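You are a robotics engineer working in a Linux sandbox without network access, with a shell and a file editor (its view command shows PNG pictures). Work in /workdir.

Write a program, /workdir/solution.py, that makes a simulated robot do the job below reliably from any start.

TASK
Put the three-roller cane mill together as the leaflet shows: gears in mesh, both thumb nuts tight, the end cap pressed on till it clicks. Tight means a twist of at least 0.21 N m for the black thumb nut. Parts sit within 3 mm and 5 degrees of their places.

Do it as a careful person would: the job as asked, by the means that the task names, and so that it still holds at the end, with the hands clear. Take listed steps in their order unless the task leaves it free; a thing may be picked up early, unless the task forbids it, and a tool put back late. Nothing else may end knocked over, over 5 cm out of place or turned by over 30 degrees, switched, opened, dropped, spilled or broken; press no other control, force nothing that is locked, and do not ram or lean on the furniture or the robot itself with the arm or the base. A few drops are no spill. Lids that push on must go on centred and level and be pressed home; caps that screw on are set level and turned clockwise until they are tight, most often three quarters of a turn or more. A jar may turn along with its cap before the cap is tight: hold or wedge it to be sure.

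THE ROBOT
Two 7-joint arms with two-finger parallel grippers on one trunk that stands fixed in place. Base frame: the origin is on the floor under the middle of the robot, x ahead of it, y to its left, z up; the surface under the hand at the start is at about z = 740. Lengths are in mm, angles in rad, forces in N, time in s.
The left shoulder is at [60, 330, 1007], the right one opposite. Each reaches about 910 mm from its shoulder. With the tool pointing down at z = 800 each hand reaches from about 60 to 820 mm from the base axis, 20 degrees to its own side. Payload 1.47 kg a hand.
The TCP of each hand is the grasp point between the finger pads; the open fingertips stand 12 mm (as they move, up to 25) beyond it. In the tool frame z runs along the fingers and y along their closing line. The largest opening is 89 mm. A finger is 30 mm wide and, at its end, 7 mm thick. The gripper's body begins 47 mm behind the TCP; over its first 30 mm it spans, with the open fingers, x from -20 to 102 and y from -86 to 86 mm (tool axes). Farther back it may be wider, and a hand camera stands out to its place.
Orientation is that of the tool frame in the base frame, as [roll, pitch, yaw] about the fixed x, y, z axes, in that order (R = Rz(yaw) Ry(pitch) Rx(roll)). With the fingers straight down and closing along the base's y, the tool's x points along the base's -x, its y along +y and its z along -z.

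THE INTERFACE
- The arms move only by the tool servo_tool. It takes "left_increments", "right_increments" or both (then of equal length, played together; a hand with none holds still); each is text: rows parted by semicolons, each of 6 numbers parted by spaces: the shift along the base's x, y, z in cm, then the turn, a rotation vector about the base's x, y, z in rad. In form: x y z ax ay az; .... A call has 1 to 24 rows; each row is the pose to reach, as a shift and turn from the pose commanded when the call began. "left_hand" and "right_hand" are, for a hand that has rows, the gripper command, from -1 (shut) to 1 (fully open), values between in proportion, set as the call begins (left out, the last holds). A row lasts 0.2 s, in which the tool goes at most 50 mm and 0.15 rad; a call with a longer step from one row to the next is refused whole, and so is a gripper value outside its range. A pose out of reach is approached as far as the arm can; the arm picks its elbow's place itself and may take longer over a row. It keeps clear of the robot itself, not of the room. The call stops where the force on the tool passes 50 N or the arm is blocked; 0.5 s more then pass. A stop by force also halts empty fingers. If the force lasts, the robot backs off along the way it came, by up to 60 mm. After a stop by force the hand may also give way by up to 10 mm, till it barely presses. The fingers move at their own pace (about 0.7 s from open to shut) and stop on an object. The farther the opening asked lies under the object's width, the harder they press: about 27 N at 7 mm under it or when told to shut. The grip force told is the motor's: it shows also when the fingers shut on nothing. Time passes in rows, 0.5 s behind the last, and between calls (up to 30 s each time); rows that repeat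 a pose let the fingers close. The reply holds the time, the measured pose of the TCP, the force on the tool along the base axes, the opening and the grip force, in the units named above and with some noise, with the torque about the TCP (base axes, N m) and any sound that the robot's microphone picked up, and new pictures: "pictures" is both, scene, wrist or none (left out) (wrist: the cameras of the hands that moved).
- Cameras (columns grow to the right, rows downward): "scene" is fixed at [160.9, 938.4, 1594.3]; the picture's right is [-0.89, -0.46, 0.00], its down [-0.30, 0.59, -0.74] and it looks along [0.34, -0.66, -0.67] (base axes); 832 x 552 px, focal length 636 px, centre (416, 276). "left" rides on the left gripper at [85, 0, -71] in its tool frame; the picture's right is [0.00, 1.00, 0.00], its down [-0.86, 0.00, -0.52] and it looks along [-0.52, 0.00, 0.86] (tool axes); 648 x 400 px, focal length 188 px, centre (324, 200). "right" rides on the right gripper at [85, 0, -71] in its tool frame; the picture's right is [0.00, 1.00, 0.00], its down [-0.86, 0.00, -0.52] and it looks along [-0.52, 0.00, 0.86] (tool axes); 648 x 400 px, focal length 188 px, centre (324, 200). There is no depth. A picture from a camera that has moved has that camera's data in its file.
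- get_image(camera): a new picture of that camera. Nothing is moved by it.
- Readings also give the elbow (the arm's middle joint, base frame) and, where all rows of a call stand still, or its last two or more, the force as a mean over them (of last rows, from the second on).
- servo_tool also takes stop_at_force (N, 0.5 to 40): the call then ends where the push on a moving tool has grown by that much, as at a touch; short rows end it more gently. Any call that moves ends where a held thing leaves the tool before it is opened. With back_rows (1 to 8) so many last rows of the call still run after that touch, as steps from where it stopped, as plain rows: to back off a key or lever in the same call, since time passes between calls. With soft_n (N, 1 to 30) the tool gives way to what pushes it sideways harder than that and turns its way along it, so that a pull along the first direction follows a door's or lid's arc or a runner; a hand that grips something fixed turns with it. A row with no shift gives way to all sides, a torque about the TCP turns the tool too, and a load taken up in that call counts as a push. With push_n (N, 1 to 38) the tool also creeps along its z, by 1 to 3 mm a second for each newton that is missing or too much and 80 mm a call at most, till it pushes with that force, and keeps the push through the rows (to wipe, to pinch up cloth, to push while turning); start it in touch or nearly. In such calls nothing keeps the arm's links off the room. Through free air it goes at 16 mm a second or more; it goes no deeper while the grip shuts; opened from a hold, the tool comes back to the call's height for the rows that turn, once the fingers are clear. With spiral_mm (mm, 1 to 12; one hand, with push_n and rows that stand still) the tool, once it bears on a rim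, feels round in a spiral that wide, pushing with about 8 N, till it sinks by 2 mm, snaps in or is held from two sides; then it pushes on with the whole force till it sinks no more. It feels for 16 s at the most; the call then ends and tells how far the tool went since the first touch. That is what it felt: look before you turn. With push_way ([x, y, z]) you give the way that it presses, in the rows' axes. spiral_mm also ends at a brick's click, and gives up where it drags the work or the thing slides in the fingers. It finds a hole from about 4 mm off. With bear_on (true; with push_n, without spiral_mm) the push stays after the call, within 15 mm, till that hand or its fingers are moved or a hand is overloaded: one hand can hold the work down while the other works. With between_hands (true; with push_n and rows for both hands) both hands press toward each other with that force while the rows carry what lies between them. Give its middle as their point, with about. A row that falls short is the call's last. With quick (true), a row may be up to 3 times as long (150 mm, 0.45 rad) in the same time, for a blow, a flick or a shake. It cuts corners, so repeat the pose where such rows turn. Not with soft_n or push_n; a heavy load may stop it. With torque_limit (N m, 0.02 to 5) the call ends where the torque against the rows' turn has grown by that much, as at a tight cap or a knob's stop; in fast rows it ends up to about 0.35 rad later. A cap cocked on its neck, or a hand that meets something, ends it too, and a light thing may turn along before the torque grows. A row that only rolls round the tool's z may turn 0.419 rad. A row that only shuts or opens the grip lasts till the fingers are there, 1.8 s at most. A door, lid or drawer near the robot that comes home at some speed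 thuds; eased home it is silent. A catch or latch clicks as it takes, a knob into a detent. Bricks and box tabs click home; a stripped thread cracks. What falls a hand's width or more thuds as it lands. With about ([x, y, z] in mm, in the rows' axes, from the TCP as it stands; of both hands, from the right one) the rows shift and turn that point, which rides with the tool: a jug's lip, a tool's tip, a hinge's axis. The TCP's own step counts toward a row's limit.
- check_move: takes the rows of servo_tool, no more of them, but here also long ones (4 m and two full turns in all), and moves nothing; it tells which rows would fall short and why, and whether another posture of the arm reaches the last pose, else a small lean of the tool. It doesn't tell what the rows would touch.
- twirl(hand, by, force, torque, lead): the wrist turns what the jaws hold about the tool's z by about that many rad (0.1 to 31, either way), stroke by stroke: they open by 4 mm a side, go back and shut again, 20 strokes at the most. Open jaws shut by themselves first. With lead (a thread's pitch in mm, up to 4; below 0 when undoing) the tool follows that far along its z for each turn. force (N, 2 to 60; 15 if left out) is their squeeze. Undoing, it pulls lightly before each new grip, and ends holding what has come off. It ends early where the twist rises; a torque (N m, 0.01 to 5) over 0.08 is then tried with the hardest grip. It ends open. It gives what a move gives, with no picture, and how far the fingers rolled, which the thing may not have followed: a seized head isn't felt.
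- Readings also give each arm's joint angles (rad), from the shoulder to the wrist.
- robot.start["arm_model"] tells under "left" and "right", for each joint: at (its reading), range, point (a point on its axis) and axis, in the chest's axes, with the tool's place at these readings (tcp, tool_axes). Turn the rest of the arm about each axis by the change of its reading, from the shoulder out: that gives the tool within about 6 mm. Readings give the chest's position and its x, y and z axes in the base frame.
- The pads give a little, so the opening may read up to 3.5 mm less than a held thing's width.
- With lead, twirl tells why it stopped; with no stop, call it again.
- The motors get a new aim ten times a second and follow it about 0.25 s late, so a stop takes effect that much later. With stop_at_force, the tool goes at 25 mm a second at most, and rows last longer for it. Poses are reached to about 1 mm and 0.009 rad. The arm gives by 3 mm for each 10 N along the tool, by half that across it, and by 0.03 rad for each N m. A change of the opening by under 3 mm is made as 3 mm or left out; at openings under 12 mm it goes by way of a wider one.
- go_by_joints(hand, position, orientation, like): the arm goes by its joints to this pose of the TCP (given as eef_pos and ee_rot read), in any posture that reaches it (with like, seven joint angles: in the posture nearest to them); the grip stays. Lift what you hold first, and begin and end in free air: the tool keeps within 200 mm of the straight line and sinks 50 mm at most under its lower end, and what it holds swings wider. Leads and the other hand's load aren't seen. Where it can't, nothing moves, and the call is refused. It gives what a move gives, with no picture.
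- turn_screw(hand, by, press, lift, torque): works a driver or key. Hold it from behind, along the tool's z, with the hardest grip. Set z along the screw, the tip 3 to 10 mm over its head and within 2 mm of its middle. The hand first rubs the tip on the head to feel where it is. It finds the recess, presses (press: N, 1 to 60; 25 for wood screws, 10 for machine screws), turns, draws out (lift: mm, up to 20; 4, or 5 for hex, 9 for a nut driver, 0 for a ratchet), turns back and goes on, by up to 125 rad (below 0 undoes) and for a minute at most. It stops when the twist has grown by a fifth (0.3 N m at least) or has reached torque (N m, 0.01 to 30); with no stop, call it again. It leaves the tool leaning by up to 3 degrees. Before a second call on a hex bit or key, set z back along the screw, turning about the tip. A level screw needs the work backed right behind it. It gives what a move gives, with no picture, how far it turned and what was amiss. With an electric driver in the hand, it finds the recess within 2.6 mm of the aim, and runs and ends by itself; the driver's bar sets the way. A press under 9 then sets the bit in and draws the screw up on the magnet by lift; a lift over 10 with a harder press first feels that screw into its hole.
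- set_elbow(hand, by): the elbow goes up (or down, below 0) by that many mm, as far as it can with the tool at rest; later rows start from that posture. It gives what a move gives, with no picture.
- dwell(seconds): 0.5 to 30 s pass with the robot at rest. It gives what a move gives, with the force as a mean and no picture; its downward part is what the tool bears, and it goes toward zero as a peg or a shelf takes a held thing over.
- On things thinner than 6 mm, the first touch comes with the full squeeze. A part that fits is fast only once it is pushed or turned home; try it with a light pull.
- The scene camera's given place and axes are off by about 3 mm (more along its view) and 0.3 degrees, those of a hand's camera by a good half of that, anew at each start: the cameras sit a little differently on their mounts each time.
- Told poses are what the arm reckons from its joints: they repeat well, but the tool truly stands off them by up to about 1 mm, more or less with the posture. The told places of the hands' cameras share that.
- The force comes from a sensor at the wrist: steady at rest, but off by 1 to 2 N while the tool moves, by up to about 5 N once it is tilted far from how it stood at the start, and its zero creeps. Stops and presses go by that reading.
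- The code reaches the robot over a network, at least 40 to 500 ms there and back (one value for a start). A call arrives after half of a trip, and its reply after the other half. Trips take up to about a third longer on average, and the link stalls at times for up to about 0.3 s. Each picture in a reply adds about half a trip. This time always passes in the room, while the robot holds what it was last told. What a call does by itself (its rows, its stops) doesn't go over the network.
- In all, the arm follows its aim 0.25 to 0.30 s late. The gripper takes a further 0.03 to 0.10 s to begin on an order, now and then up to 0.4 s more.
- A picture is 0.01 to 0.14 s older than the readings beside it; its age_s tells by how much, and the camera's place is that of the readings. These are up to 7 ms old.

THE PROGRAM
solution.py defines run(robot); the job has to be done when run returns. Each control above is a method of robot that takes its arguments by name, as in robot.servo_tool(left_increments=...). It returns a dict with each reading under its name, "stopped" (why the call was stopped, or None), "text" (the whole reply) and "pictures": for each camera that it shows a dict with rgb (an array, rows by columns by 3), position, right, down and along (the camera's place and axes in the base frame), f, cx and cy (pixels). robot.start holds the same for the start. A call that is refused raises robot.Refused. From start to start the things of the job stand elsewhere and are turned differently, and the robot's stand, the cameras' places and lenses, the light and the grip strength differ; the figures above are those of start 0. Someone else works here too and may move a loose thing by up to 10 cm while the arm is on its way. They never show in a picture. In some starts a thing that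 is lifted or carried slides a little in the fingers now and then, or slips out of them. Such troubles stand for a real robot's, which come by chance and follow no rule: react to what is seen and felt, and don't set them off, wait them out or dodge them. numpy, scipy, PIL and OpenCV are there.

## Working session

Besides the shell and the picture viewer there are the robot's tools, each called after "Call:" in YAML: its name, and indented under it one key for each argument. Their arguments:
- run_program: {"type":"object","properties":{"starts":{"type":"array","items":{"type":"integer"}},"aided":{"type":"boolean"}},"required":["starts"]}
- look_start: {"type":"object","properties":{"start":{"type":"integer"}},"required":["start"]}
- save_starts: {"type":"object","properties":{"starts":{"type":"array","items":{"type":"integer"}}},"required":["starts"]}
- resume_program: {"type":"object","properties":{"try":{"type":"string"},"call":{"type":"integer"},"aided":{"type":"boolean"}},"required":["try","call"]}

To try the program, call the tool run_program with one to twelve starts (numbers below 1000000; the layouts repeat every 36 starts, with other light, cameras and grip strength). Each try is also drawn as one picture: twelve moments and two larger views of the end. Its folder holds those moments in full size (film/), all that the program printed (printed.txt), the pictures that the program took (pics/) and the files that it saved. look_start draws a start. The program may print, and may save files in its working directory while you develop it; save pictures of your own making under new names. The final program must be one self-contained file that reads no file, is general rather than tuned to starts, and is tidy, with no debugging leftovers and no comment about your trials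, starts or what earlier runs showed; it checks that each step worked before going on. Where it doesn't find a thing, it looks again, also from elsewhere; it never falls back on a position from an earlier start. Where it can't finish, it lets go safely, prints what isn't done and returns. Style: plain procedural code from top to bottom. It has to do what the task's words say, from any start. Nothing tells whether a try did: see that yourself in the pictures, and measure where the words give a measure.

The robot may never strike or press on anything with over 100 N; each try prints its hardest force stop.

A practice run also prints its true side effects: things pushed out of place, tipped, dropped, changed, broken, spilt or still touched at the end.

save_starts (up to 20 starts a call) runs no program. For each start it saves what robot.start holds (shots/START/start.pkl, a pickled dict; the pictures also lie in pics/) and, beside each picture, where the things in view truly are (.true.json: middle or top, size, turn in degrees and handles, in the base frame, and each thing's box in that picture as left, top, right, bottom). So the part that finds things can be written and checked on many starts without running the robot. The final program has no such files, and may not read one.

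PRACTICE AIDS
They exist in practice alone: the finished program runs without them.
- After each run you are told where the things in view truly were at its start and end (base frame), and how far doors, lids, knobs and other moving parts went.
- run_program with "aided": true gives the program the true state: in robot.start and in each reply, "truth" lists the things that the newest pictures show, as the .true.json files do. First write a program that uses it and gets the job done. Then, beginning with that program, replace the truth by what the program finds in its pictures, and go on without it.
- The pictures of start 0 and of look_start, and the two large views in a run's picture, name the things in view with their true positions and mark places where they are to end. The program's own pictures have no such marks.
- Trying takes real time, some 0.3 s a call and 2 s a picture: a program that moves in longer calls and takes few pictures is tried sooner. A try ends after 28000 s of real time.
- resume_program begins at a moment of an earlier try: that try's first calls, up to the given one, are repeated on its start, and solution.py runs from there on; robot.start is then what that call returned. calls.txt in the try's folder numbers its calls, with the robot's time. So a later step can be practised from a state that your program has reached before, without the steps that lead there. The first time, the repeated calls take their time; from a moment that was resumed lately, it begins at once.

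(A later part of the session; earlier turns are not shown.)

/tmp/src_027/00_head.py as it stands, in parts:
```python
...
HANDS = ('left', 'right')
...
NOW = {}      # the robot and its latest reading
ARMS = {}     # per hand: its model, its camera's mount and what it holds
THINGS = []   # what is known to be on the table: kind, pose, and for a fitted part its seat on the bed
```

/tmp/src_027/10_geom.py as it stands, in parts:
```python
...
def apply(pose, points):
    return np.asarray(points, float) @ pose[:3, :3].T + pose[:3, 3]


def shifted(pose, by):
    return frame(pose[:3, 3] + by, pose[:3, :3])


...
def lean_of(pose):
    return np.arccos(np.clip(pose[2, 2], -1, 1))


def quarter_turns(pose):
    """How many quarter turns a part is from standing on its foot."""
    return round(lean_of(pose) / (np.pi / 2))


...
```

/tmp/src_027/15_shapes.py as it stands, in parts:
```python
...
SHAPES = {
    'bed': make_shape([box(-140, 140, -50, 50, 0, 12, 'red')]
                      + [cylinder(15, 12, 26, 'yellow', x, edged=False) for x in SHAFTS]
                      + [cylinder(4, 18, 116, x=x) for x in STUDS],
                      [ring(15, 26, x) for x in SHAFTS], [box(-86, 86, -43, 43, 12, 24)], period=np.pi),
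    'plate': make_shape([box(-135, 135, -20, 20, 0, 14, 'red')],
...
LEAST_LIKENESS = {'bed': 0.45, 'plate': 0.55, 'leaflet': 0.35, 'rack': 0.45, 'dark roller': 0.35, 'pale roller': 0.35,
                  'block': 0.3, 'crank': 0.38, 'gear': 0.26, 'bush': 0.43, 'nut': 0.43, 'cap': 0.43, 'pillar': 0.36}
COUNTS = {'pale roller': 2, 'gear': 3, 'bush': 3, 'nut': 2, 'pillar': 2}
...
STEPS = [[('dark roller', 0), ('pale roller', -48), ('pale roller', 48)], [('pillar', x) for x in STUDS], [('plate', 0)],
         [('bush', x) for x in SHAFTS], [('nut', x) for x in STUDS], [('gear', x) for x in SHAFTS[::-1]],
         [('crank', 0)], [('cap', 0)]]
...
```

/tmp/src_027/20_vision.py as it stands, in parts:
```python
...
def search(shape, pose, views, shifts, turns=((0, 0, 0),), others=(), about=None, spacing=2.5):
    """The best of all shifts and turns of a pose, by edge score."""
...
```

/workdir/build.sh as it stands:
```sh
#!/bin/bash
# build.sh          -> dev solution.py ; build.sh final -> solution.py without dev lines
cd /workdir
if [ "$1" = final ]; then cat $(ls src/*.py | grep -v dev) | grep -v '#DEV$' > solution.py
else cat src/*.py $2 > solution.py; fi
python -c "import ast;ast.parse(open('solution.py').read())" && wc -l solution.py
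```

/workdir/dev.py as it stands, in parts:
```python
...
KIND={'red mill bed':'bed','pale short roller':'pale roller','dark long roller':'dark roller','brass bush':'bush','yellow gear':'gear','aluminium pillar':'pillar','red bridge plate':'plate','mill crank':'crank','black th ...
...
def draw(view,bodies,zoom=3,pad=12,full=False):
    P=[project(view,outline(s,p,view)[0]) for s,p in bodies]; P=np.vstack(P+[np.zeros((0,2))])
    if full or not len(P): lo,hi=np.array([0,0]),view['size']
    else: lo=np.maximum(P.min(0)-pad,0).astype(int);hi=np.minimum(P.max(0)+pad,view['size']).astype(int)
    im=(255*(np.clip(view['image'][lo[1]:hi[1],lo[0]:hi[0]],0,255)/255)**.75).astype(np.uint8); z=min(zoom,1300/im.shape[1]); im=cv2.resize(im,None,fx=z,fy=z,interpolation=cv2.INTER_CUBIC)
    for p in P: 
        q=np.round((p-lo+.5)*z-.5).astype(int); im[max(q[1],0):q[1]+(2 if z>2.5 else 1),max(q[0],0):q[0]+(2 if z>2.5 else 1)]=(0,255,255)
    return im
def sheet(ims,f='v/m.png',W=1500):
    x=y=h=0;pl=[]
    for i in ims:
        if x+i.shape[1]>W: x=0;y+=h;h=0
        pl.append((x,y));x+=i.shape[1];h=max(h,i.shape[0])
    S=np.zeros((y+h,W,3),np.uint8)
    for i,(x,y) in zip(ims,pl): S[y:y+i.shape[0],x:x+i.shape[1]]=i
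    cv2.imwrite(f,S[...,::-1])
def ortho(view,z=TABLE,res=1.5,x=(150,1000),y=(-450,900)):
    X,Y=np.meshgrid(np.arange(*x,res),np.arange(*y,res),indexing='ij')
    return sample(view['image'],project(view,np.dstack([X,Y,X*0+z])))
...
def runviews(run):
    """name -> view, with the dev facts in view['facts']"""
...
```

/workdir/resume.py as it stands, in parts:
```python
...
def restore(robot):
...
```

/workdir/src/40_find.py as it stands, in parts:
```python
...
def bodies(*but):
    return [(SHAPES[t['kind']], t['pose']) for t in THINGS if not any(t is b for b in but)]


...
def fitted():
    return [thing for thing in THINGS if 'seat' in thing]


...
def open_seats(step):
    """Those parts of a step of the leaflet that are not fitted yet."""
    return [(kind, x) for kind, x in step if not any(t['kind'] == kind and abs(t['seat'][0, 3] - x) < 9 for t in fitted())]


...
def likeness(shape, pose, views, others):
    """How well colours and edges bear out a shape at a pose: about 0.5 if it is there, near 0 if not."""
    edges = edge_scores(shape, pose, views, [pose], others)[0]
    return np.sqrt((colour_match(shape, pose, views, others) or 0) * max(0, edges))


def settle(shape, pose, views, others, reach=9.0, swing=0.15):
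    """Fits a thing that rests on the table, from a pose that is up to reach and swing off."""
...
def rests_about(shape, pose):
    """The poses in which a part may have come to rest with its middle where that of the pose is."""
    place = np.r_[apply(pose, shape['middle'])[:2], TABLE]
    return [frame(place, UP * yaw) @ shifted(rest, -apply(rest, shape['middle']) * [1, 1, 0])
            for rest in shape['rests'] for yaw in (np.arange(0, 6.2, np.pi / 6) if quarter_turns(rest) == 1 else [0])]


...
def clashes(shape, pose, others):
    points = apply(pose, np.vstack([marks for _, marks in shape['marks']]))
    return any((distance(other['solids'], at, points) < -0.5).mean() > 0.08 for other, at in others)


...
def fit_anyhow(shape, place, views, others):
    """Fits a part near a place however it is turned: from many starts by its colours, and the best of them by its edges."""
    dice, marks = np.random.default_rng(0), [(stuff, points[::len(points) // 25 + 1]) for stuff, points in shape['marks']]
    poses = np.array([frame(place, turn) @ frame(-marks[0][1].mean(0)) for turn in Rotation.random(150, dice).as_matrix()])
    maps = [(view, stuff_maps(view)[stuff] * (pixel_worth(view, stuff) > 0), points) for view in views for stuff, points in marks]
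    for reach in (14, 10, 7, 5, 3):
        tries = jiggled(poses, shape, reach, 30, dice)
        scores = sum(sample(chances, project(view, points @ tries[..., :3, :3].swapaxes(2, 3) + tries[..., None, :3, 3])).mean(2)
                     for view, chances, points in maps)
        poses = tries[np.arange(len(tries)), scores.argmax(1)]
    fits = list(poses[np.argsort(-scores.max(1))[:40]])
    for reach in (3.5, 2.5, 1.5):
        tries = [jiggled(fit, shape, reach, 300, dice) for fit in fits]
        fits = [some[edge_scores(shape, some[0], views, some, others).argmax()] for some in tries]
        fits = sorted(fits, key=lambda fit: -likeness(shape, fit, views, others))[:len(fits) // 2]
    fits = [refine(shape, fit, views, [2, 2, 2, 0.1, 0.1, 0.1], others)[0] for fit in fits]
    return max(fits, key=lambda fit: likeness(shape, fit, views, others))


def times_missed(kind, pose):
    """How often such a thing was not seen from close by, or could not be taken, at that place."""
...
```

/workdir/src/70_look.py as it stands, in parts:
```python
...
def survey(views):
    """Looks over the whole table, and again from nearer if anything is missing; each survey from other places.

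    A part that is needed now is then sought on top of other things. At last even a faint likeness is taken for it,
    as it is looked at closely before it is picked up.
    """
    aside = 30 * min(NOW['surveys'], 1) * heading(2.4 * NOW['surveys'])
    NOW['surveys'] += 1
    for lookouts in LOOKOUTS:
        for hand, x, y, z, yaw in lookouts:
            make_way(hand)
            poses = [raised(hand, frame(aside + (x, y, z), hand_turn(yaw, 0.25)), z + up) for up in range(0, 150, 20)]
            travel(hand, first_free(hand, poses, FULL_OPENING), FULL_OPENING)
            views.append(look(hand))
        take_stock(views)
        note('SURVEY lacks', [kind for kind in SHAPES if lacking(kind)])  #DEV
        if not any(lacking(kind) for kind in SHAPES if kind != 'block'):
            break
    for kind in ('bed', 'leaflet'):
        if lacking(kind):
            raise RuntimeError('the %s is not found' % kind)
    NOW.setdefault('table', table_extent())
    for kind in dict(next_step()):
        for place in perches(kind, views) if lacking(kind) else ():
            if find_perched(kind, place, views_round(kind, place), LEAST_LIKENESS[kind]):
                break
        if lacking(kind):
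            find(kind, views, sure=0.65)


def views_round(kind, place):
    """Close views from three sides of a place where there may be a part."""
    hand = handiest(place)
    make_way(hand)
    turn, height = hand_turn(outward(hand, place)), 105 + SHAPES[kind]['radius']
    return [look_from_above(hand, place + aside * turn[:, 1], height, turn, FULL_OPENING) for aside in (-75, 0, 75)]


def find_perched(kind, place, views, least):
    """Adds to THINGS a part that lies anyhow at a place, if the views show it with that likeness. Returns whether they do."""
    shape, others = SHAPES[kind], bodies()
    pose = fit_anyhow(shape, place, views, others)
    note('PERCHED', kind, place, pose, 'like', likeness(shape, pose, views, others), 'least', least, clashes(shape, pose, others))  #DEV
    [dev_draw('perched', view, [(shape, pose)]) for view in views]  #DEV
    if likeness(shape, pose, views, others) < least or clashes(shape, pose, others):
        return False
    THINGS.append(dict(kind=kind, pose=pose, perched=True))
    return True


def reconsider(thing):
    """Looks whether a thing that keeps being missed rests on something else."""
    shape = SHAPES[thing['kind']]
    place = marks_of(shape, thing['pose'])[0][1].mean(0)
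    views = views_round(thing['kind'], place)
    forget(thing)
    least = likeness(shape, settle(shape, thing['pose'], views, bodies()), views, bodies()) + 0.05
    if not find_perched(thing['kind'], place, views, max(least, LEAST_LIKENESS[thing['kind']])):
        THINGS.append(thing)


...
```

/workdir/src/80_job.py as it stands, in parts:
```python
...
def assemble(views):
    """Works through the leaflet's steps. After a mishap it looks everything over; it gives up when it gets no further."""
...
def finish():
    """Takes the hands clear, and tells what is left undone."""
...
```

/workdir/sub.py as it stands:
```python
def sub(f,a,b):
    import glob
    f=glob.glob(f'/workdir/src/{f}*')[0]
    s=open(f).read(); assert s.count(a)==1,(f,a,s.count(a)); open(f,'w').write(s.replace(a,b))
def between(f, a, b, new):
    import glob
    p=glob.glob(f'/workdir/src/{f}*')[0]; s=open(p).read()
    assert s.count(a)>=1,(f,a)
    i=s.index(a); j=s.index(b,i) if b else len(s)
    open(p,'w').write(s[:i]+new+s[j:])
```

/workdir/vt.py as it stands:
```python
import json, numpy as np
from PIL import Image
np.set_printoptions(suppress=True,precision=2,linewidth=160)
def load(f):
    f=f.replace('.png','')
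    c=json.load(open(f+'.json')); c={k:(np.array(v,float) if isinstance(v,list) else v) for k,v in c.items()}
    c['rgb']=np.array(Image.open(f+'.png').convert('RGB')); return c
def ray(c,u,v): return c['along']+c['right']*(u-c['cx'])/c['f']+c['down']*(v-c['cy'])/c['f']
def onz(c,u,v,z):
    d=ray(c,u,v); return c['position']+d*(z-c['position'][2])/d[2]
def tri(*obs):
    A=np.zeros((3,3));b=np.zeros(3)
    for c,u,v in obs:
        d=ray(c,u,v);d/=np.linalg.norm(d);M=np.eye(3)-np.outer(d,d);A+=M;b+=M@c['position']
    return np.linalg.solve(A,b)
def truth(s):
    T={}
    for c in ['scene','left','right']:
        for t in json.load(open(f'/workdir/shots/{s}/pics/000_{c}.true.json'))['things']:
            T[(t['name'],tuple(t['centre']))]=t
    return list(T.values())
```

```bash
cd /workdir; cat resume.py; ./lg 027_start25 'perch|PERCHED' 170 | head -40; for s in 3 5 13 21 25 33; do echo $s $(ls runs/027_start$s | grep state_ | sed 's/state_//; s/.pkl//'); done
```

```text
# resume.py RUN:CALL ... [extra.py]: builds a solution.py that goes on from saved states
import sys,base64,zlib,glob,os,subprocess
B=[]
for a in sys.argv[1:]:
    if ':' in a:
        r,c=a.split(':'); B.append(base64.b64encode(zlib.compress(open(f'runs/{r}/state_{int(c):03d}.pkl','rb').read())).decode())
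t=f'''
FORCE_UPSET = {'upset' in sys.argv}
def restore(robot):
    import base64, zlib
    S = [_pickle.loads(zlib.decompress(base64.b64decode(b))) for b in {B!r}]
    eye = {{h: np.array(robot.start['pictures'][h]['position']) for h in robot.start.get('pictures', {{}}) if h in HANDS}}
    def off(s):
        if 'left_eef_pos' in robot.start: return sum(norm(np.array(s[3][h + '_eef_pos']) - robot.start[h + '_eef_pos']) for h in HANDS)
        return sum(norm((tool_pose(s[3], h) @ s[1][h]['mount'])[:3, 3] - eye[h]) for h in eye)
    k = int(np.argmin([off(s) for s in S])); a, b, c, r = S[k][:4]
    NOW['missed'] = []; THINGS[:] = a; ARMS.update(b); NOW.update(robot=robot, reading=r, calls=c, mode=k); NOW['table'] = table_extent(); NOW.update(S[k][4] if len(S[k]) > 4 else {{}})
    for h in HANDS:
        ARMS[h]['calibrated'] = True
        if 'mount error' in ARMS[h]: ARMS[h]['mount'] = ARMS[h]['mount'] @ ARMS[h].pop('mount error')
    NOW['missed'] = []; NOW.setdefault('faults', []); NOW.setdefault('surveys', 1); NOW['upset'] = NOW.get('upset', False) or FORCE_UPSET
    for t in fitted(): t['seat'][2, 3] = SEAT_HEIGHTS[t['kind']]
def run(robot):
    restore(robot)
    assemble([])
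    finish()
'''
for a in sys.argv[1:]:
    if a.endswith('.py'): t+=open(a).read()
    if a.isdigit(): t+=f"NOW['upto'] = {a}\n"
open('/tmp/extra.py','w').write(t); subprocess.run(['./build.sh','dev','/tmp/extra.py'])
 461.8 #171 perch pillar [823.0,9.0,898.0] 0.74
 461.8 #171 perch pillar [793.0,57.0,856.0] 0.70
 461.8 #171 perch pillar [793.0,126.0,868.0] 0.70
 483.7 #178 PERCHED pillar [823.0,9.0,898.0] <797.6 75.5 893.5|-124.3 -11.4 -158.4> like 0.33 False
 497.0 #184 PERCHED pillar [793.0,57.0,856.0] <810.9 116.6 822.2|-113.2 18.4 167.2> like 0.57 False
 596.1 #217 perch pillar [811.0,6.0,838.0] 0.68
 596.1 #217 perch pillar [844.0,399.0,874.0] 0.67
 596.1 #217 perch pillar [895.0,381.0,850.0] 0.67
 616.8 #224 PERCHED pillar [811.0,6.0,838.0] <808.2 73.3 794.7|-23.0 72.6 -117.8> like 0.45 False
1386.9 #450 perch nut [868.0,60.0,754.0] 0.67
1386.9 #450 perch nut [844.0,15.0,802.0] 0.48
1386.9 #450 perch nut [592.0,258.0,754.0] 0.38
1405.8 #456 PERCHED nut [868.0,60.0,754.0] <885.2 63.3 768.1|59.5 27.5 133.0> like 0.00 False
1417.1 #462 PERCHED nut [844.0,15.0,802.0] <824.8 29.5 821.5|21.9 42.2 64.7> like 0.00 False
1430.1 #468 PERCHED nut [592.0,258.0,754.0] <597.0 257.9 746.0|-50.0 -30.1 60.7> like 0.42 True
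1658.5 #538 perch nut [886.0,54.0,760.0] 0.61
1658.5 #538 perch nut [937.0,261.0,802.0] 0.55
1658.5 #538 perch nut [871.0,6.0,802.0] 0.40
1678.5 #544 PERCHED nut [886.0,54.0,760.0] <884.3 60.9 776.2|42.1 29.5 103.2> like 0.00 False
1691.1 #550 PERCHED nut [937.0,261.0,802.0] <906.4 256.2 758.4|88.1 10.8 5.1> like 0.00 False
1702.3 #556 PERCHED nut [871.0,6.0,802.0] <892.7 31.4 793.0|35.1 -53.1 -169.6> like 0.00 False
1884.3 #617 perch gear [589.0,549.0,766.0] 0.85
1884.3 #617 perch gear [778.0,102.0,790.0] 0.27
1884.3 #617 perch gear [799.0,231.0,802.0] 0.18
1898.9 #623 PERCHED gear [589.0,549.0,766.0] <594.3 551.0 755.1|-136.2 78.2 -83.5> like 0.48 True
1912.8 #629 PERCHED gear [778.0,102.0,790.0] <791.7 98.7 778.4|-167.5 -89.3 161.9> like 0.35 False
2026.9 #668 perch gear [592.0,546.0,766.0] 0.80
2026.9 #668 perch gear [919.0,162.0,748.0] 0.29
2026.9 #668 perch gear [538.0,276.0,790.0] 0.26
2042.4 #674 PERCHED gear [592.0,546.0,766.0] <590.1 557.3 759.6|-100.0 54.3 -49.8> like 0.50 True
2063.8 #682 PERCHED gear [919.0,162.0,748.0] <931.9 190.3 772.9|-19.0 -43.6 -105.0> like 0.00 False
2076.4 #688 PERCHED gear [538.0,276.0,790.0] <574.4 266.7 784.8|99.2 39.5 -84.8> like 0.19 False
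2280.3 #773 perch gear [589.0,552.0,766.0] 0.84
2280.3 #773 perch gear [949.0,375.0,820.0] 0.38
2280.3 #773 perch gear [781.0,102.0,784.0] 0.27
2295.1 #779 PERCHED gear [589.0,552.0,766.0] <587.7 550.9 758.2|0.2 -0.8 58.8> like 0.70 False
2788.3 #952 perch cap [631.0,618.0,772.0] 0.83
2788.3 #952 perch cap [844.0,345.0,766.0] 0.80
2788.3 #952 perch cap [808.0,309.0,838.0] 0.66
2805.2 #958 PERCHED cap [631.0,618.0,772.0] <630.9 618.0 758.6|0.7 1.1 49.9> like 0.80 False
3 000 035 055 077 100 122 147 168 179 236 258 269 300 312 316 384 399 461 482 494 552 564 617 665 718 770
5 000 025 043 060 077 093
13 000 025 056 067 121 141 159 175 193 215 237 259 269 290 316 326 383 403 412 445 464 491 519 532 569 596 621 647 659 710 730 749 764 786 804 823 842 861
21 000 034 055 077 100 1002 122 146 157 188 207 218 265 294 311 380 391 445 472 499 524 536 593 605 662 673 712 753 791 832 881 894 929 966
25 000 033 055 076 099 110 124 140 186 226 259 271 303 322 340 360 380 407 418 468 490 508 563 586 635 713 739 742 797 822 842 855 868 881 894 919 974 997
33 000 033 044 083 103 1042 1046 1084 1125 126 137 178 193 235 277 314 335 355 375 386 402 417 455 460 475 492 497 502 548 609 659 704 744 787 845 864 891 906 957 982 991
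```

```bash
cd /workdir; cat > tperch.py <<'E'
from dev import *
import dev,re
CASES=[('25',623),('25',674),('25',779),('25',468),('25',958),('3',219),('8',571),('8',937),('13',104),('13',365),('13',702),('18',195),('18',541),('18',586),('21',255),('21',429)]
if len(sys.argv)>1: CASES=[CASES[int(a)] for a in sys.argv[1:]]
cache={}; ims=[]
for s,n in CASES:
    run='027_start'+s
    if run not in cache: cache={run:runviews(run)}
    V=cache[run]; L=open(f'runs/{run}/log.txt').read().split('\n')
    l=[l for l in L if 'PERCHED' in l and l.split()[1]=='#%d'%n]
    if not l: l=[l for l in L if 'PERCHED' in l and int(l.split()[1][1:])<=n][-1:]; n=int(l[0].split()[1][1:])
    m=re.search(r'PERCHED (.*) (\[.*?\])',l[0]); kind,place=m.group(1),np.array(eval(m.group(2)))
    views=[V[k] for k in V if k<=n][-3:]
    THINGS[:]=views[-1]['facts']['things']; NOW['missed']=[]
    for h in HANDS: ARMS[h]['held']=None
    sh=SHAPES[kind]; t=time.time(); p=fit_anyhow(sh,place,views,bodies())
    T=[(norm(np.array(u['centre'])-apply(p,sh['middle'])),u) for v in views for u in v['facts']['truth'] or [] if KIND.get(u['name'])==kind]
    d,u=min(T,key=lambda a:a[0]) if T else (0,dict(tilt=None))
    print(run,n,kind,'like %.2f'%likeness(sh,p,views,bodies()),clashes(sh,p,bodies()),'off %.1f'%d,'tilt',round(np.degrees(lean_of(p))),u['tilt'],'%.0fs'%(time.time()-t),'| was',l[0].split('like')[1])
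    ims+=[draw(v,[(sh,p)],zoom=2.5,pad=14)[:330,:480] for v in views[::2]]
sheet(ims)
E
cat > t.py <<'E'
from sub import *
sub('40', """    fits = list(poses[np.argsort(-scores.max(1))[:40]])
""", """    fits = list(poses[np.argsort(-scores.max(1))[:36]])
    level = [rest for rest in rests_about(shape, fits[0]) if quarter_turns(rest) != 1] * 3
    fits += [shifted(rest, place - apply(rest, marks[0][1].mean(0))) for rest in level]
""")
sub('40', """    return max(fits, key=lambda fit: likeness(shape, fit, views, others))


def times""", """    return max(fits, key=lambda fit: likeness(shape, fit, views, others) - 0.2 * clashes(shape, fit, others))


def times""")
E
./py t.py; ./py tperch.py
```

```text
027_start25 623 gear like 0.63 False off 0.9 tilt 0 0 3s | was  0.48 True
027_start25 674 gear like 0.63 False off 1.5 tilt 1 0 3s | was  0.50 True
027_start25 779 gear like 0.63 False off 1.0 tilt 1 0 3s | was  0.70 False
027_start25 468 nut like 0.37 False off 4.2 tilt 49 129 4s | was  0.42 True
027_start25 958 cap like 0.80 False off 0.0 tilt 0 None 3s | was  0.80 False
027_start3 219 bush like 0.69 False off 0.5 tilt 1 0 6s | was  0.58 False
027_start8 571 nut like 0.60 False off 1.3 tilt 55 53 4s | was  0.60 False
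027_start8 937 crank like 0.58 False off 3.0 tilt 18 17 7s | was  0.59 False
027_start13 104 pale roller like 0.59 False off 2.6 tilt 105 105 6s | was  0.59 False
027_start13 365 bush like 0.77 False off 1.7 tilt 1 0 5s | was  0.63 False
027_start13 702 crank like 0.52 False off 2.4 tilt 93 91 6s | was  0.45 False
027_start18 195 bush like 0.74 False off 0.6 tilt 1 0 5s | was  0.71 False
027_start18 541 gear like 0.60 False off 1.4 tilt 30 150 3s | was  0.49 False
027_start18 586 gear like 0.66 False off 1.1 tilt 30 150 3s | was  0.66 False
027_start21 255 bush like 0.63 False off 0.3 tilt 175 180 5s | was  0.59 False
027_start21 429 nut like 0.66 False off 0.4 tilt 4 0 3s | was  0.67 False
```

```bash
cd /workdir; cat > t.py <<'E'
from sub import *
sub('70', "views_round(kind, place), LEAST_LIKENESS[kind]):", "views_round(kind, place)):")
sub('70', "def find_perched(kind, place, views, least):", "def find_perched(kind, place, views, least=0.0):")
sub('70', "if likeness(shape, pose, views, others) < least or clashes", "if likeness(shape, pose, views, others) < max(least, 0.35) or clashes")
sub('70', """    least = likeness(shape, settle(shape, thing['pose'], views, bodies()), views, bodies()) + 0.05
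    if not find_perched(thing['kind'], place, views, max(least, LEAST_LIKENESS[thing['kind']])):
""", """    on_table = likeness(shape, settle(shape, thing['pose'], views, bodies()), views, bodies())
    if not find_perched(thing['kind'], place, views, on_table + 0.05):
""")
E
./py t.py; cat > one.py <<'E'
def run(robot):
    restore(robot)
    last = max([k for k, step in enumerate(STEPS) if len(open_seats(step)) < len(step)] + [0])
    for step in STEPS[:last]:
        for kind, x in open_seats(step):
            step.remove((kind, x)); COUNTS[kind] = COUNTS.get(kind, 1) - 1
    NOW['upto'] = len(fitted()) + 1
    assemble([])
    finish()
E
./build.sh; ./py smoke.py | tail -2; python resume.py 027_start3:312 027_start13:659 027_start21:673 027_start33:455 027_start25:110 027_start33:137 027_start5:25 one.py; grep -n "^312\|^ *312" runs/027_start3/calls.txt | cut -c1-150
```

```text
2065 solution.py
Trying again: the mill does not look as it should
Not done: a dark roller is not fitted; a pale roller is not fitted; a pale roller is not fitted; a pillar is not fitted; a pillar is not fitted; a plate is not fitted; a bush is not fitted; a bush is not fitted; a bush is not fitted; a nut is not fitted; a nut is not fitted; a gear is not fitted; a gear is not fitted; a gear is not fitted; a crank is not fitted; a cap is not fitted.
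2094 solution.py
312:312 726.7 s servo_tool
```

Call:
resume_program:
  try: "027_start3"
  call: 312
  aided: true

```text
start 3: the program ran to its end; ended at 853 s after 54 calls; force stops 0; side effects: none; picture: runs/028_start3/film.png
truly, at the start (base frame, mm): red mill bed middle [532.0, 103.0, 798.0], turned -89.0 degrees; pale short roller middle [521.0, 308.0, 799.0], turned 11.0 degrees; brass bush middle [378.0, 458.0, 751.0], turned 116.0 degrees; yellow gear middle [662.0, 69.0, 746.0], turned -54.0 degrees; dark long roller middle [478.0, 380.0, 810.0], turned -175.0 degrees; brass bush middle [524.0, 486.0, 751.0], turned -116.0 degrees; yellow gear middle [555.0, -115.0, 746.0], turned 41.0 degrees; pale short roller middle [748.0, 526.0, 799.0], turned -80.0 degrees; brass bush middle [684.0, 331.0, 751.0], turned 84.0 degrees; yellow gear middle [685.0, -333.0, 746.0], turned -110.0 degrees; aluminium pillar middle [682.0, 275.0, 777.0], turned 108.0 degrees; aluminium pillar middle [651.0, 216.0, 777.0], turned 158.0 degrees; red bridge plate middle [413.0, 115.0, 747.0], turned -88.0 degrees; mill crank middle [417.0, -73.0, 767.0], turned 175.0 degrees; black thumb nut middle [326.0, 109.0, 747.0], turned -175.0 degrees; black thumb nut middle [537.0, -192.0, 747.0], turned 49.0 degrees
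truly, at the end (base frame, mm): red mill bed middle [532.0, 103.0, 798.0], turned -89.0 degrees; pale short roller middle [533.0, 55.0, 815.0], turned -18.0 degrees; brass bush middle [533.0, 55.0, 846.0], turned 93.0 degrees; yellow gear middle [662.0, 69.0, 746.0], turned -54.0 degrees; dark long roller middle [532.0, 103.0, 826.0], turned 156.0 degrees; brass bush middle [532.0, 103.0, 846.0], turned -160.0 degrees; yellow gear middle [555.0, -115.0, 746.0], turned 41.0 degrees; pale short roller middle [531.0, 151.0, 815.0], turned -137.0 degrees; brass bush middle [531.0, 151.0, 846.0], turned -4.0 degrees; yellow gear middle [685.0, -333.0, 746.0], turned -110.0 degrees; aluminium pillar middle [534.0, -15.0, 797.0], turned 78.0 degrees; aluminium pillar middle [529.0, 220.0, 797.0], turned 144.0 degrees; red bridge plate middle [532.0, 103.0, 841.0], turned -89.0 degrees; mill crank middle [417.0, -73.0, 767.0], turned 175.0 degrees; black thumb nut middle [326.0, 109.0, 747.0], turned -175.0 degrees; black thumb nut middle [537.0, -192.0, 747.0], turned 49.0 degrees
Not done: a nut is not fitted; a nut is not fitted; a gear is not fitted; a gear is not fitted; a gear is not fitted; a crank is not fitted; a cap is not fitted.
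```

Call:
resume_program:
  try: "027_start25"
  call: 110
  aided: true

```text
start 25: the program ran to its end; ended at 1064 s after 251 calls; force stops 0; side effects: none; picture: runs/029_start25/film.png
truly, at the start (base frame, mm): red mill bed middle [532.0, 228.0, 798.0], turned -91.0 degrees; pale short roller middle [409.0, 449.0, 799.0], turned -87.0 degrees; brass bush middle [476.0, 506.0, 751.0], turned -119.0 degrees; yellow gear middle [643.0, 72.0, 746.0], turned -121.0 degrees; dark long roller middle [382.0, 522.0, 810.0], turned 141.0 degrees; brass bush middle [452.0, 684.0, 751.0], turned -93.0 degrees; yellow gear middle [383.0, 9.0, 746.0], turned -96.0 degrees; pale short roller middle [524.0, 711.0, 799.0], turned -163.0 degrees; brass bush middle [439.0, 228.0, 751.0], turned -70.0 degrees; yellow gear middle [533.0, -11.0, 746.0], turned 170.0 degrees; aluminium pillar middle [446.0, 584.0, 777.0], turned -83.0 degrees; aluminium pillar middle [689.0, 516.0, 777.0], turned -178.0 degrees; red bridge plate middle [359.0, 237.0, 747.0], turned -92.0 degrees; mill crank middle [674.0, -83.0, 767.0], turned -6.0 degrees; black thumb nut middle [713.0, 152.0, 747.0], turned -19.0 degrees; black thumb nut middle [635.0, 363.0, 747.0], turned 35.0 degrees
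truly, at the end (base frame, mm): red mill bed middle [532.0, 228.0, 798.0], turned -91.0 degrees; pale short roller middle [533.0, 276.0, 815.0], turned -117.0 degrees; brass bush middle [476.0, 506.0, 751.0], turned -119.0 degrees; yellow gear middle [643.0, 72.0, 746.0], turned -121.0 degrees; dark long roller middle [532.0, 228.0, 826.0], turned 96.0 degrees; brass bush middle [452.0, 684.0, 751.0], turned -93.0 degrees; yellow gear middle [383.0, 9.0, 746.0], turned -96.0 degrees; pale short roller middle [532.0, 180.0, 815.0], turned 137.0 degrees; brass bush middle [439.0, 228.0, 751.0], turned -70.0 degrees; yellow gear middle [533.0, -11.0, 746.0], turned 170.0 degrees; aluminium pillar middle [530.0, 110.0, 797.0], turned -136.0 degrees; aluminium pillar middle [534.0, 346.0, 797.0], turned -64.0 degrees; red bridge plate middle [359.0, 237.0, 747.0], turned -92.0 degrees; mill crank middle [674.0, -83.0, 767.0], turned -6.0 degrees; black thumb nut middle [713.0, 152.0, 747.0], turned -19.0 degrees; black thumb nut middle [635.0, 363.0, 747.0], turned 35.0 degrees
Trying again: the left hand gets no view
Trying again: the pillar is not where it was
Trying again: the pillar is not where it was
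Trying again: the pillar is not where it was
Trying again: the pillar is not where it was
Trying again: the pillar is not where it was
Trying again: the pillar is not where it was
Trying again: the pillar is not where it was
Trying again: the pillar is not where it was
Not done: a plate is not fitted; a bush is not fitted; a bush is not fitted; a bush is not fitted; a nut is not fitted; a nut is not fitted; a gear is not fitted; a gear is not fitted; a gear is not fitted; a crank is not fitted; a cap is not fitted.
```

Call:
resume_program:
  try: "027_start33"
  call: 137
  aided: true

```text
start 33: the program ran to its end; ended at 895 s after 213 calls; force stops 0; side effects: none; picture: runs/030_start33/film.png
truly, at the start (base frame, mm): red mill bed middle [581.0, 293.0, 798.0], turned -92.0 degrees; pale short roller middle [465.0, 595.0, 799.0], turned -110.0 degrees; brass bush middle [680.0, 370.0, 751.0], turned -79.0 degrees; yellow gear middle [721.0, 149.0, 746.0], turned 24.0 degrees; dark long roller middle [566.0, 514.0, 810.0], turned 71.0 degrees; brass bush middle [594.0, 772.0, 751.0], turned -104.0 degrees; yellow gear middle [697.0, -122.0, 746.0], turned -14.0 degrees; pale short roller middle [382.0, 393.0, 799.0], turned -8.0 degrees; brass bush middle [539.0, 659.0, 751.0], turned 51.0 degrees; yellow gear middle [570.0, -138.0, 746.0], turned 31.0 degrees; aluminium pillar middle [555.0, 587.0, 777.0], turned -137.0 degrees; aluminium pillar middle [433.0, 527.0, 777.0], turned 43.0 degrees; red bridge plate middle [453.0, 306.0, 747.0], turned -93.0 degrees; mill crank middle [396.0, 77.0, 767.0], turned -95.0 degrees; black thumb nut middle [479.0, 93.0, 747.0], turned 28.0 degrees; black thumb nut middle [565.0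, 63.0, 747.0], turned 139.0 degrees
truly, at the end (base frame, mm): red mill bed middle [581.0, 293.0, 798.0], turned -92.0 degrees; pale short roller middle [579.0, 245.0, 815.0], turned -178.0 degrees; brass bush middle [680.0, 370.0, 751.0], turned -79.0 degrees; yellow gear middle [721.0, 149.0, 746.0], turned 24.0 degrees; dark long roller middle [581.0, 294.0, 826.0], turned 39.0 degrees; brass bush middle [594.0, 772.0, 751.0], turned -104.0 degrees; yellow gear middle [697.0, -122.0, 746.0], turned -14.0 degrees; pale short roller middle [582.0, 341.0, 815.0], turned -25.0 degrees; brass bush middle [539.0, 659.0, 751.0], turned 51.0 degrees; yellow gear middle [570.0, -138.0, 746.0], turned 31.0 degrees; aluminium pillar middle [577.0, 176.0, 797.0], turned 162.0 degrees; aluminium pillar middle [584.0, 411.0, 797.0], turned 163.0 degrees; red bridge plate middle [453.0, 306.0, 747.0], turned -93.0 degrees; mill crank middle [396.0, 77.0, 767.0], turned -95.0 degrees; black thumb nut middle [479.0, 93.0, 747.0], turned 28.0 degrees; black thumb nut middle [565.0, 63.0, 747.0], turned 139.0 degrees
Trying again: the pillar is not where it was
Trying again: the pillar is not where it was
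Trying again: the pillar is not where it was
Trying again: the pillar is not where it was
Not done: a plate is not fitted; a bush is not fitted; a bush is not fitted; a bush is not fitted; a nut is not fitted; a nut is not fitted; a gear is not fitted; a gear is not fitted; a gear is not fitted; a crank is not fitted; a cap is not fitted.
```

Call:
resume_program:
  try: "027_start5"
  call: 25
  aided: true

```text
start 5: the program ran to its end; ended at 201 s after 51 calls; force stops 0; side effects: none; picture: runs/031_start5/film.png
truly, at the start (base frame, mm): red mill bed middle [577.0, 124.0, 798.0], turned -80.0 degrees; pale short roller middle [569.0, 475.0, 799.0], turned 171.0 degrees; brass bush middle [731.0, 94.0, 751.0], turned 91.0 degrees; yellow gear middle [705.0, -88.0, 746.0], turned 2.0 degrees; dark long roller middle [857.0, 433.0, 810.0], turned -178.0 degrees; brass bush middle [469.0, 299.0, 751.0], turned 96.0 degrees; yellow gear middle [809.0, -203.0, 746.0], turned 72.0 degrees; pale short roller middle [420.0, 498.0, 799.0], turned 43.0 degrees; brass bush middle [783.0, 601.0, 751.0], turned 38.0 degrees; yellow gear middle [654.0, -266.0, 746.0], turned 79.0 degrees; aluminium pillar middle [746.0, 363.0, 777.0], turned -61.0 degrees; aluminium pillar middle [720.0, 245.0, 777.0], turned 32.0 degrees; red bridge plate middle [442.0, 131.0, 747.0], turned 86.0 degrees; mill crank middle [503.0, -159.0, 771.0], turned -56.0 degrees; black thumb nut middle [605.0, -124.0, 747.0], turned -43.0 degrees; black thumb nut middle [725.0, 162.0, 747.0], turned -104.0 degrees
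truly, at the end (base frame, mm): red mill bed middle [577.0, 124.0, 798.0], turned -80.0 degrees; pale short roller middle [585.0, 76.0, 815.0], turned 135.0 degrees; brass bush middle [731.0, 94.0, 751.0], turned 91.0 degrees; yellow gear middle [705.0, -88.0, 746.0], turned 2.0 degrees; dark long roller middle [609.0, 331.0, 763.0], turned -170.0 degrees; brass bush middle [469.0, 299.0, 751.0], turned 96.0 degrees; yellow gear middle [809.0, -203.0, 746.0], turned 72.0 degrees; pale short roller middle [420.0, 498.0, 799.0], turned 43.0 degrees; brass bush middle [783.0, 601.0, 751.0], turned 38.0 degrees; yellow gear middle [654.0, -266.0, 746.0], turned 79.0 degrees; aluminium pillar middle [746.0, 363.0, 777.0], turned -61.0 degrees; aluminium pillar middle [720.0, 245.0, 777.0], turned 32.0 degrees; red bridge plate middle [442.0, 131.0, 747.0], turned 86.0 degrees; mill crank middle [503.0, -159.0, 771.0], turned -56.0 degrees; black thumb nut middle [605.0, -124.0, 747.0], turned -43.0 degrees; black thumb nut middle [725.0, 162.0, 747.0], turned -104.0 degrees
Trying again: the fingers met something beside the dark roller
Not done: a dark roller is not fitted; a pale roller is not fitted; a pillar is not fitted; a pillar is not fitted; a plate is not fitted; a bush is not fitted; a bush is not fitted; a bush is not fitted; a nut is not fitted; a nut is not fitted; a gear is not fitted; a gear is not fitted; a gear is not fitted; a crank is not fitted; a cap is not fitted.
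```

```bash
cd /workdir; ./lg 028_start3 'ELBOW|UNWOUND|TROUBLE' 250; for r in 029_start25 030_start33 031_start5; do echo == $r; ./lg $r 'perch|PERCHED|TROUBLE|STEP|SURVEY|SLIDE|BLOCKED|SPOT|view .*pillar' 170; done
```

```text
 744.2 #317 ELBOW left <460.0 519.5 1067.4|-179.8 -0.1 25.2> [-2.4,0.3,2.1,1.9,-0.2,1.4,0.2] None 
 745.4 #318 ELBOW left <460.1 519.7 1067.1|-179.8 -0.1 25.2> [-2.6,0.2,2.3,1.9,-0.2,1.4,0.1] None 
 746.4 #319 ELBOW left <460.0 519.7 1067.3|-179.8 -0.2 25.2> [-2.6,0.2,2.3,1.9,-0.2,1.4,0.1] None 
 777.5 #331 UNWOUND left <461.0 520.0 1067.1|-180.0 0.2 25.4> [-0.4,-0.1,-0.0,1.9,-0.0,1.4,0.0] None
== 029_start25
 309.1 #121 SURVEY lacks []
 309.1 #121 STEP pillar 118 cost 13.60 left 4.00 <229.5 -368.9 751.7|-1.0 89.9 -119.1>
 309.1 #121 TROUBLE the left hand gets no view
 341.0 #131 SURVEY lacks []
 341.0 #131 STEP pillar 118 cost 13.60 left 4.00 <238.8 -363.3 751.8|0.5 89.6 -119.5>
 356.2 #134 view 1 pillar <227.3 -354.2 751.7|0.2 89.5 -113.7> [-11.52,9.1,-0.03] like 0.01 0.02
 356.2 #134 TROUBLE the pillar is not where it was
 395.2 #146 SURVEY lacks ['pillar']
 453.3 #167 SURVEY lacks []
 453.3 #167 STEP pillar 118 cost 14.11 right 4.25 <210.9 -474.6 752.2|0.9 89.8 89.2>
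 468.6 #170 view 1 pillar <207.3 -483.1 752.5|-178.5 89.8 -88.7> [-3.58,-8.54,0.33] like 0.10 0.04
 468.6 #170 TROUBLE the pillar is not where it was
 496.8 #180 SURVEY lacks []
 496.8 #180 STEP pillar 118 cost 13.63 left 4.00 <245.2 -341.4 751.9|179.6 89.8 60.7>
 513.3 #183 view 1 pillar <233.8 -329.6 751.9|179.7 89.8 67.2> [-11.48,11.81,-0.01] like 0.01 0.01
 513.3 #183 TROUBLE the pillar is not where it was
 551.9 #195 SURVEY lacks []
 551.9 #195 STEP pillar 118 cost 3.44 left 2.00 <236.9 -325.2 739.9|0.0 0.0 0.0>
 568.1 #198 view 1 pillar <228.2 -317.3 739.9|0.0 0.0 0.0> [-8.74,7.83,-0.0] like 0.07 0.04
 568.1 #198 TROUBLE the pillar is not where it was
 605.9 #210 SURVEY lacks []
 605.9 #210 STEP pillar 118 cost 1.73 left 1.00 <271.3 -295.9 739.9|0.0 0.0 0.0>
 622.0 #213 view 1 pillar <271.6 -292.8 739.9|0.0 0.0 0.0> [0.35,3.17,-0.03] like 0.05 0.02
 622.0 #213 TROUBLE the pillar is not where it was
 658.7 #225 SURVEY lacks []
 658.7 #225 STEP pillar 118 cost 3.40 left 2.00 <248.4 -343.6 740.0|0.0 0.0 0.0>
 674.6 #228 view 1 pillar <239.0 -344.2 740.0|0.0 0.0 0.0> [-9.45,-0.53,0.0] like 0.05 0.04
 674.6 #228 TROUBLE the pillar is not where it was
 712.4 #240 SURVEY lacks ['pillar']
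 770.5 #261 SURVEY lacks []
 770.5 #261 STEP pillar 118 cost 4.99 left 2.80 <203.8 -377.2 740.0|0.0 0.0 0.0>
 790.8 #265 view 1 pillar <199.3 -375.5 740.0|0.0 0.0 0.0> [-4.52,1.8,-0.0] like 0.05 0.03
 790.8 #265 TROUBLE the pillar is not where it was
 829.1 #277 SURVEY lacks []
 829.1 #277 STEP pillar 118 cost 1.73 left 1.00 <267.9 -299.6 740.0|0.0 0.0 0.0>
 844.5 #280 view 1 pillar <271.1 -297.4 740.0|0.0 0.0 0.0> [3.15,2.19,0.02] like 0.04 0.02
 844.5 #280 TROUBLE the pillar is not where it was
 881.8 #292 SURVEY lacks ['pillar']
 938.8 #312 SURVEY lacks ['pillar']
 938.8 #312 perch pillar [478.0,375.0,772.0] 0.64
 938.8 #312 perch pillar [508.0,333.0,772.0] 0.42
 938.8 #312 perch pillar [550.0,363.0,892.0] 0.31
 957.0 #318 PERCHED pillar [478.0,375.0,772.0] <512.8 327.9 765.9|-90.2 21.0 33.6> like 0.64 least 0.00 False
 957.0 #318 STEP pillar None cost 16.15 left 4.00 <512.8 327.9 765.9|-90.2 21.0 33.6>
 967.9 #320 view 1 pillar <513.6 328.1 766.7|-91.8 21.0 33.0> [0.84,0.2,0.76] like 0.64 0.66
 971.5 #322 view 2 pillar <513.6 328.0 767.8|-116.6 -83.3 60.1> [-0.05,-0.05,1.06] like 0.66 0.66
 979.4 #326 SPOT pillar <499.0 600.0 740.0|0.0 0.0 75.0> <502.7 614.5 797.4|179.5 45.9 74.7>
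1002.7 #335 STEP pillar 118 cost 0.21 left 0.00 <498.4 599.6 739.9|0.0 0.0 0.0>
1007.2 #337 view 1 pillar <498.2 600.0 739.9|0.0 0.0 0.0> [-0.21,0.41,0.0] like 0.38 0.31
1010.3 #339 view 2 pillar <498.3 599.3 740.3|0.0 0.0 30.0> [0.11,-0.69,0.38] like 0.69 0.73
== 030_start33
 340.3 #148 SURVEY lacks []
 340.3 #148 STEP pillar 118 cost 4.69 left 2.80 <211.9 -406.0 740.0|0.0 0.0 0.0>
 356.1 #151 view 1 pillar <214.5 -398.0 740.0|0.0 0.0 0.0> [2.61,7.98,0.0] like 0.04 0.02
 356.1 #151 TROUBLE the pillar is not where it was
 392.4 #163 SURVEY lacks []
 392.4 #163 STEP pillar 118 cost 1.76 left 1.00 <263.9 -313.4 739.9|0.0 0.0 0.0>
 407.1 #166 view 1 pillar <258.0 -310.4 739.9|0.0 0.0 0.0> [-5.86,3.01,0.01] like 0.05 0.03
 407.1 #166 TROUBLE the pillar is not where it was
 441.8 #178 SURVEY lacks ['pillar']
 493.9 #198 SURVEY lacks []
 493.9 #198 STEP pillar 118 cost 3.66 left 2.00 <210.5 -350.5 740.0|0.0 0.0 0.0>
 512.9 #202 view 1 pillar <214.1 -347.2 740.0|0.0 0.0 0.0> [3.59,3.33,0.0] like 0.06 0.03
 512.9 #202 TROUBLE the pillar is not where it was
 548.4 #214 SURVEY lacks ['pillar']
 601.0 #234 SURVEY lacks ['pillar']
 601.0 #234 perch pillar [487.0,279.0,760.0] 0.63
 601.0 #234 perch pillar [532.0,255.0,784.0] 0.34
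 601.0 #234 perch pillar [388.0,48.0,748.0] 0.31
 618.3 #240 PERCHED pillar [487.0,279.0,760.0] <475.1 291.4 724.1|-45.7 -17.8 -133.6> like 0.44 least 0.00 False
 618.3 #240 STEP pillar None cost 20.03 left 4.00 <475.1 291.4 724.1|-45.7 -17.8 -133.6>
 625.6 #242 view 1 pillar <479.0 288.3 726.0|-45.6 -17.8 -132.7> [3.89,-3.07,1.87] like 0.46 0.68
 637.1 #245 view 2 pillar <479.0 288.2 726.9|-21.4 -43.7 -176.5> [0.07,-0.1,0.95] like 0.00 0.63
 637.1 #245 TROUBLE the pillar is not where it was
 676.2 #258 SURVEY lacks ['pillar']
 729.6 #279 SURVEY lacks ['pillar']
 729.6 #279 perch pillar [511.0,267.0,772.0] 0.68
 729.6 #279 perch pillar [397.0,117.0,760.0] 0.26
 729.6 #279 perch pillar [394.0,66.0,754.0] 0.23
 746.7 #285 PERCHED pillar [511.0,267.0,772.0] <478.7 286.6 750.5|61.1 41.7 45.7> like 0.47 least 0.00 False
 761.0 #291 PERCHED pillar [537.78,260.12,782.84] <472.5 289.3 747.9|61.3 39.8 46.5> like 0.42 least 0.39 False
 761.0 #291 STEP pillar None cost 35.69 left 4.75 <472.5 289.3 747.9|61.3 39.8 46.5>
 771.1 #293 view 1 pillar <478.7 287.2 749.3|62.1 40.0 46.7> [6.18,-2.08,1.43] like 0.50 0.46
 776.3 #295 view 2 pillar <478.6 287.0 749.9|36.8 63.7 15.5> [-0.06,-0.23,0.56] like 0.39 0.27
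 783.5 #299 SPOT pillar <488.0 503.5 751.9|-180.0 90.0 -150.0> <530.6 527.9 768.3|-179.6 -30.4 29.6>
 803.2 #308 STEP pillar 118 cost 14.35 left 4.00 <551.8 540.0 752.9|180.0 89.9 30.0>
 817.1 #312 view 1 pillar <551.7 539.2 753.4|-179.1 89.2 30.6> [-0.05,-0.85,0.53] like 0.56 0.69
 820.2 #314 view 2 pillar <551.7 539.3 753.0|179.2 -89.1 -149.5> [0.04,0.14,-0.39] like 0.49 0.64
 826.9 #318 SPOT pillar <505.0 525.0 740.0|0.0 0.0 45.0> <516.9 536.7 797.8|179.9 45.9 45.0>
 844.9 #327 STEP pillar 118 cost 0.20 left 0.00 <505.5 525.2 740.0|0.0 0.0 0.0>
 848.9 #329 view 1 pillar <505.1 525.2 740.0|0.0 0.0 0.0> [-0.45,-0.0,0.04] like 0.46 0.38
 851.5 #331 view 2 pillar <505.1 525.0 739.8|0.0 0.0 15.0> [0.03,-0.15,-0.23] like 0.65 0.67
== 031_start5
 109.7 #37 SURVEY lacks []
 109.7 #37 STEP dark roller 0 cost 0.19 left 0.00 <600.6 265.2 740.2|0.0 0.0 0.0>
 127.2 #43 TROUBLE the fingers met something beside the dark roller
 155.5 #54 SURVEY lacks []
 155.5 #54 STEP pale roller -48 cost 7.28 left 1.00 <569.2 475.9 739.9|0.0 0.0 0.0>
```

```bash
cd /workdir; for r in 029_start25 030_start33; do ./lg $r 'find pillar' 200; done; cat > t.py <<'E'
from dev import *
ims=[]
for run,ns in (('029_start25',None),('030_start33',None)):
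    V=runviews(run); ks=sorted(V)[:4]
    v=V[ks[0]]; o=ortho(v,res=2.5,x=(100,1000),y=(-600,500)); 
    o=np.uint8(np.clip(o,0,255)).copy()
    for x in (200,300,400): cv2.line(o,(0,int((x-100)/2.5)),(10,int((x-100)/2.5)),(255,0,0),2)
    ims+= [draw(v,[],zoom=1,full=True),o]
sheet(ims,W=1150)
E
./py t.py
```

```text
 309.1 #121 find pillar [((0.4),[230.0,-369.0,752.0],1),((0.39),[243.0,-296.0,740.0],0),((0.37),[195.0,-434.0,752.0],1),((0.36),[245.0,-340.0,752.0],1),((0.34),[210.0,-406.0,752.0],1)]
 395.2 #146 find pillar [((0.27),[819.0,-3.0,740.0],0),((0.26),[307.0,-290.0,740.0],0),((0.24),[491.0,321.0,751.0],1),((0.18),[839.0,-22.0,740.0],0),((0.18),[317.0,-269.0,752.0],1)]
 453.3 #167 find pillar [((0.5),[211.0,-475.0,752.0],1),((0.46),[206.0,-413.0,751.0],1),((0.38),[855.0,-0.0,752.0],1),((0.25),[487.0,321.0,751.0],1),((0.22),[276.0,-298.0,740.0],0)]
 496.8 #180 find pillar [((0.42),[245.0,-341.0,752.0],1),((0.41),[214.0,-349.0,740.0],0),((0.38),[206.0,-415.0,752.0],1),((0.33),[259.0,-317.0,740.0],0),((0.21),[255.0,-316.0,752.0],1)]
 551.9 #195 find pillar [((0.38),[237.0,-325.0,740.0],0),((0.22),[831.0,-20.0,740.0],0),((0.17),[213.0,109.0,740.0],0),((0.17),[295.0,-332.0,740.0],0),((0.16),[325.0,-330.0,752.0],1)]
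 605.9 #210 find pillar [((0.4),[271.0,-296.0,740.0],0),((0.29),[806.0,-10.0,740.0],0),((0.2),[215.0,-276.0,740.0],0),((0.2),[229.0,116.0,740.0],0),((0.19),[534.0,418.0,753.0],1)]
 658.7 #225 find pillar [((0.36),[248.0,-344.0,740.0],0),((0.24),[214.0,-356.0,740.0],0),((0.22),[283.0,-325.0,740.0],0),((0.17),[801.0,-13.0,740.0],0),((0.13),[849.0,5.0,752.0],1)]
 712.4 #240 find pillar [((0.24),[847.0,-16.0,740.0],0),((0.24),[267.0,-317.0,740.0],0),((0.22),[328.0,-316.0,752.0],1),((0.21),[825.0,-2.0,740.0],0),((0.18),[254.0,-312.0,753.0],1)]
 770.5 #261 find pillar [((0.39),[204.0,-377.0,740.0],0),((0.19),[223.0,-472.0,752.0],1),((0.19),[267.0,529.0,752.0],1),((0.18),[254.0,242.0,751.0],1),((0.17),[285.0,311.0,752.0],1)]
 829.1 #277 find pillar [((0.4),[246.0,-341.0,752.0],1),((0.37),[268.0,-300.0,740.0],0),((0.35),[209.0,-411.0,752.0],1),((0.25),[785.0,-3.0,740.0],0),((0.21),[208.0,118.0,740.0],0)]
 881.8 #292 find pillar [((0.28),[214.0,-350.0,740.0],0),((0.26),[836.0,-23.0,740.0],0),((0.22),[287.0,-403.0,752.0],1),((0.21),[287.0,-334.0,752.0],1),((0.19),[231.0,129.0,740.0],0)]
 938.8 #312 find pillar [((0.33),[198.0,-391.0,740.0],0),((0.31),[244.0,-479.0,752.0],1),((0.22),[253.0,-376.0,740.0],0),((0.19),[291.0,527.0,752.0],1),((0.18),[243.0,428.0,751.0],1)]
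1002.7 #335 find pillar [((0.43),[498.0,600.0,740.0],0),((0.42),[498.0,600.0,740.0],0),((0.39),[237.0,510.0,751.0],1),((0.35),[163.0,511.0,752.0],1),((0.34),[269.0,462.0,752.0],1)]
 340.3 #148 find pillar [((0.4),[212.0,-406.0,740.0],0),((0.25),[208.0,-477.0,752.0],1),((0.22),[188.0,-388.0,752.0],1),((0.19),[258.0,-401.0,753.0],1),((0.18),[171.0,-425.0,752.0],1)]
 392.4 #163 find pillar [((0.39),[264.0,-313.0,740.0],0),((0.23),[340.0,123.0,752.0],1),((0.22),[267.0,116.0,752.0],1),((0.2),[212.0,121.0,740.0],0),((0.18),[254.0,-294.0,752.0],1)]
 441.8 #178 find pillar [((0.35),[260.0,-309.0,740.0],0),((0.27),[193.0,-422.0,753.0],1),((0.22),[232.0,-312.0,740.0],0),((0.2),[357.0,150.0,752.0],1),((0.18),[318.0,106.0,752.0],1)]
 493.9 #198 find pillar [((0.41),[211.0,-350.0,740.0],0),((0.25),[221.0,527.0,752.0],1),((0.2),[220.0,458.0,751.0],1),((0.19),[285.0,308.0,740.0],0),((0.18),[266.0,545.0,751.0],1)]
 548.4 #214 find pillar [((0.29),[538.0,244.0,753.0],1),((0.27),[262.0,-431.0,752.0],1),((0.26),[262.0,-357.0,752.0],1),((0.26),[477.0,284.0,752.0],1),((0.24),[223.0,-346.0,740.0],0)]
 601.0 #234 find pillar [((0.35),[194.0,-393.0,740.0],0),((0.33),[850.0,87.0,752.0],1),((0.3),[536.0,244.0,753.0],1),((0.25),[920.0,90.0,752.0],1),((0.23),[477.0,293.0,751.0],1)]
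 676.2 #258 find pillar [((0.34),[238.0,-304.0,740.0],0),((0.19),[369.0,177.0,752.0],1),((0.19),[362.0,167.0,752.0],1),((0.19),[356.0,-106.0,752.0],1),((0.18),[269.0,97.0,752.0],1)]
 729.6 #279 find pillar [((0.36),[226.0,-324.0,740.0],0),((0.34),[238.0,-304.0,740.0],0),((0.29),[539.0,251.0,753.0],1),((0.27),[479.0,295.0,752.0],1),((0.22),[268.0,-177.0,753.0],1)]
 803.2 #308 find pillar [((0.47),[552.0,540.0,753.0],1),((0.47),[487.0,503.0,752.0],1),((0.47),[487.0,503.0,752.0],1),((0.4),[510.0,516.0,753.0],1),((0.39),[286.0,414.0,752.0],1)]
 844.9 #327 find pillar [((0.44),[506.0,525.0,740.0],0),((0.44),[506.0,525.0,740.0],0),((0.3),[272.0,412.0,752.0],1),((0.24),[270.0,338.0,751.0],1),((0.21),[271.0,441.0,752.0],1)]
```

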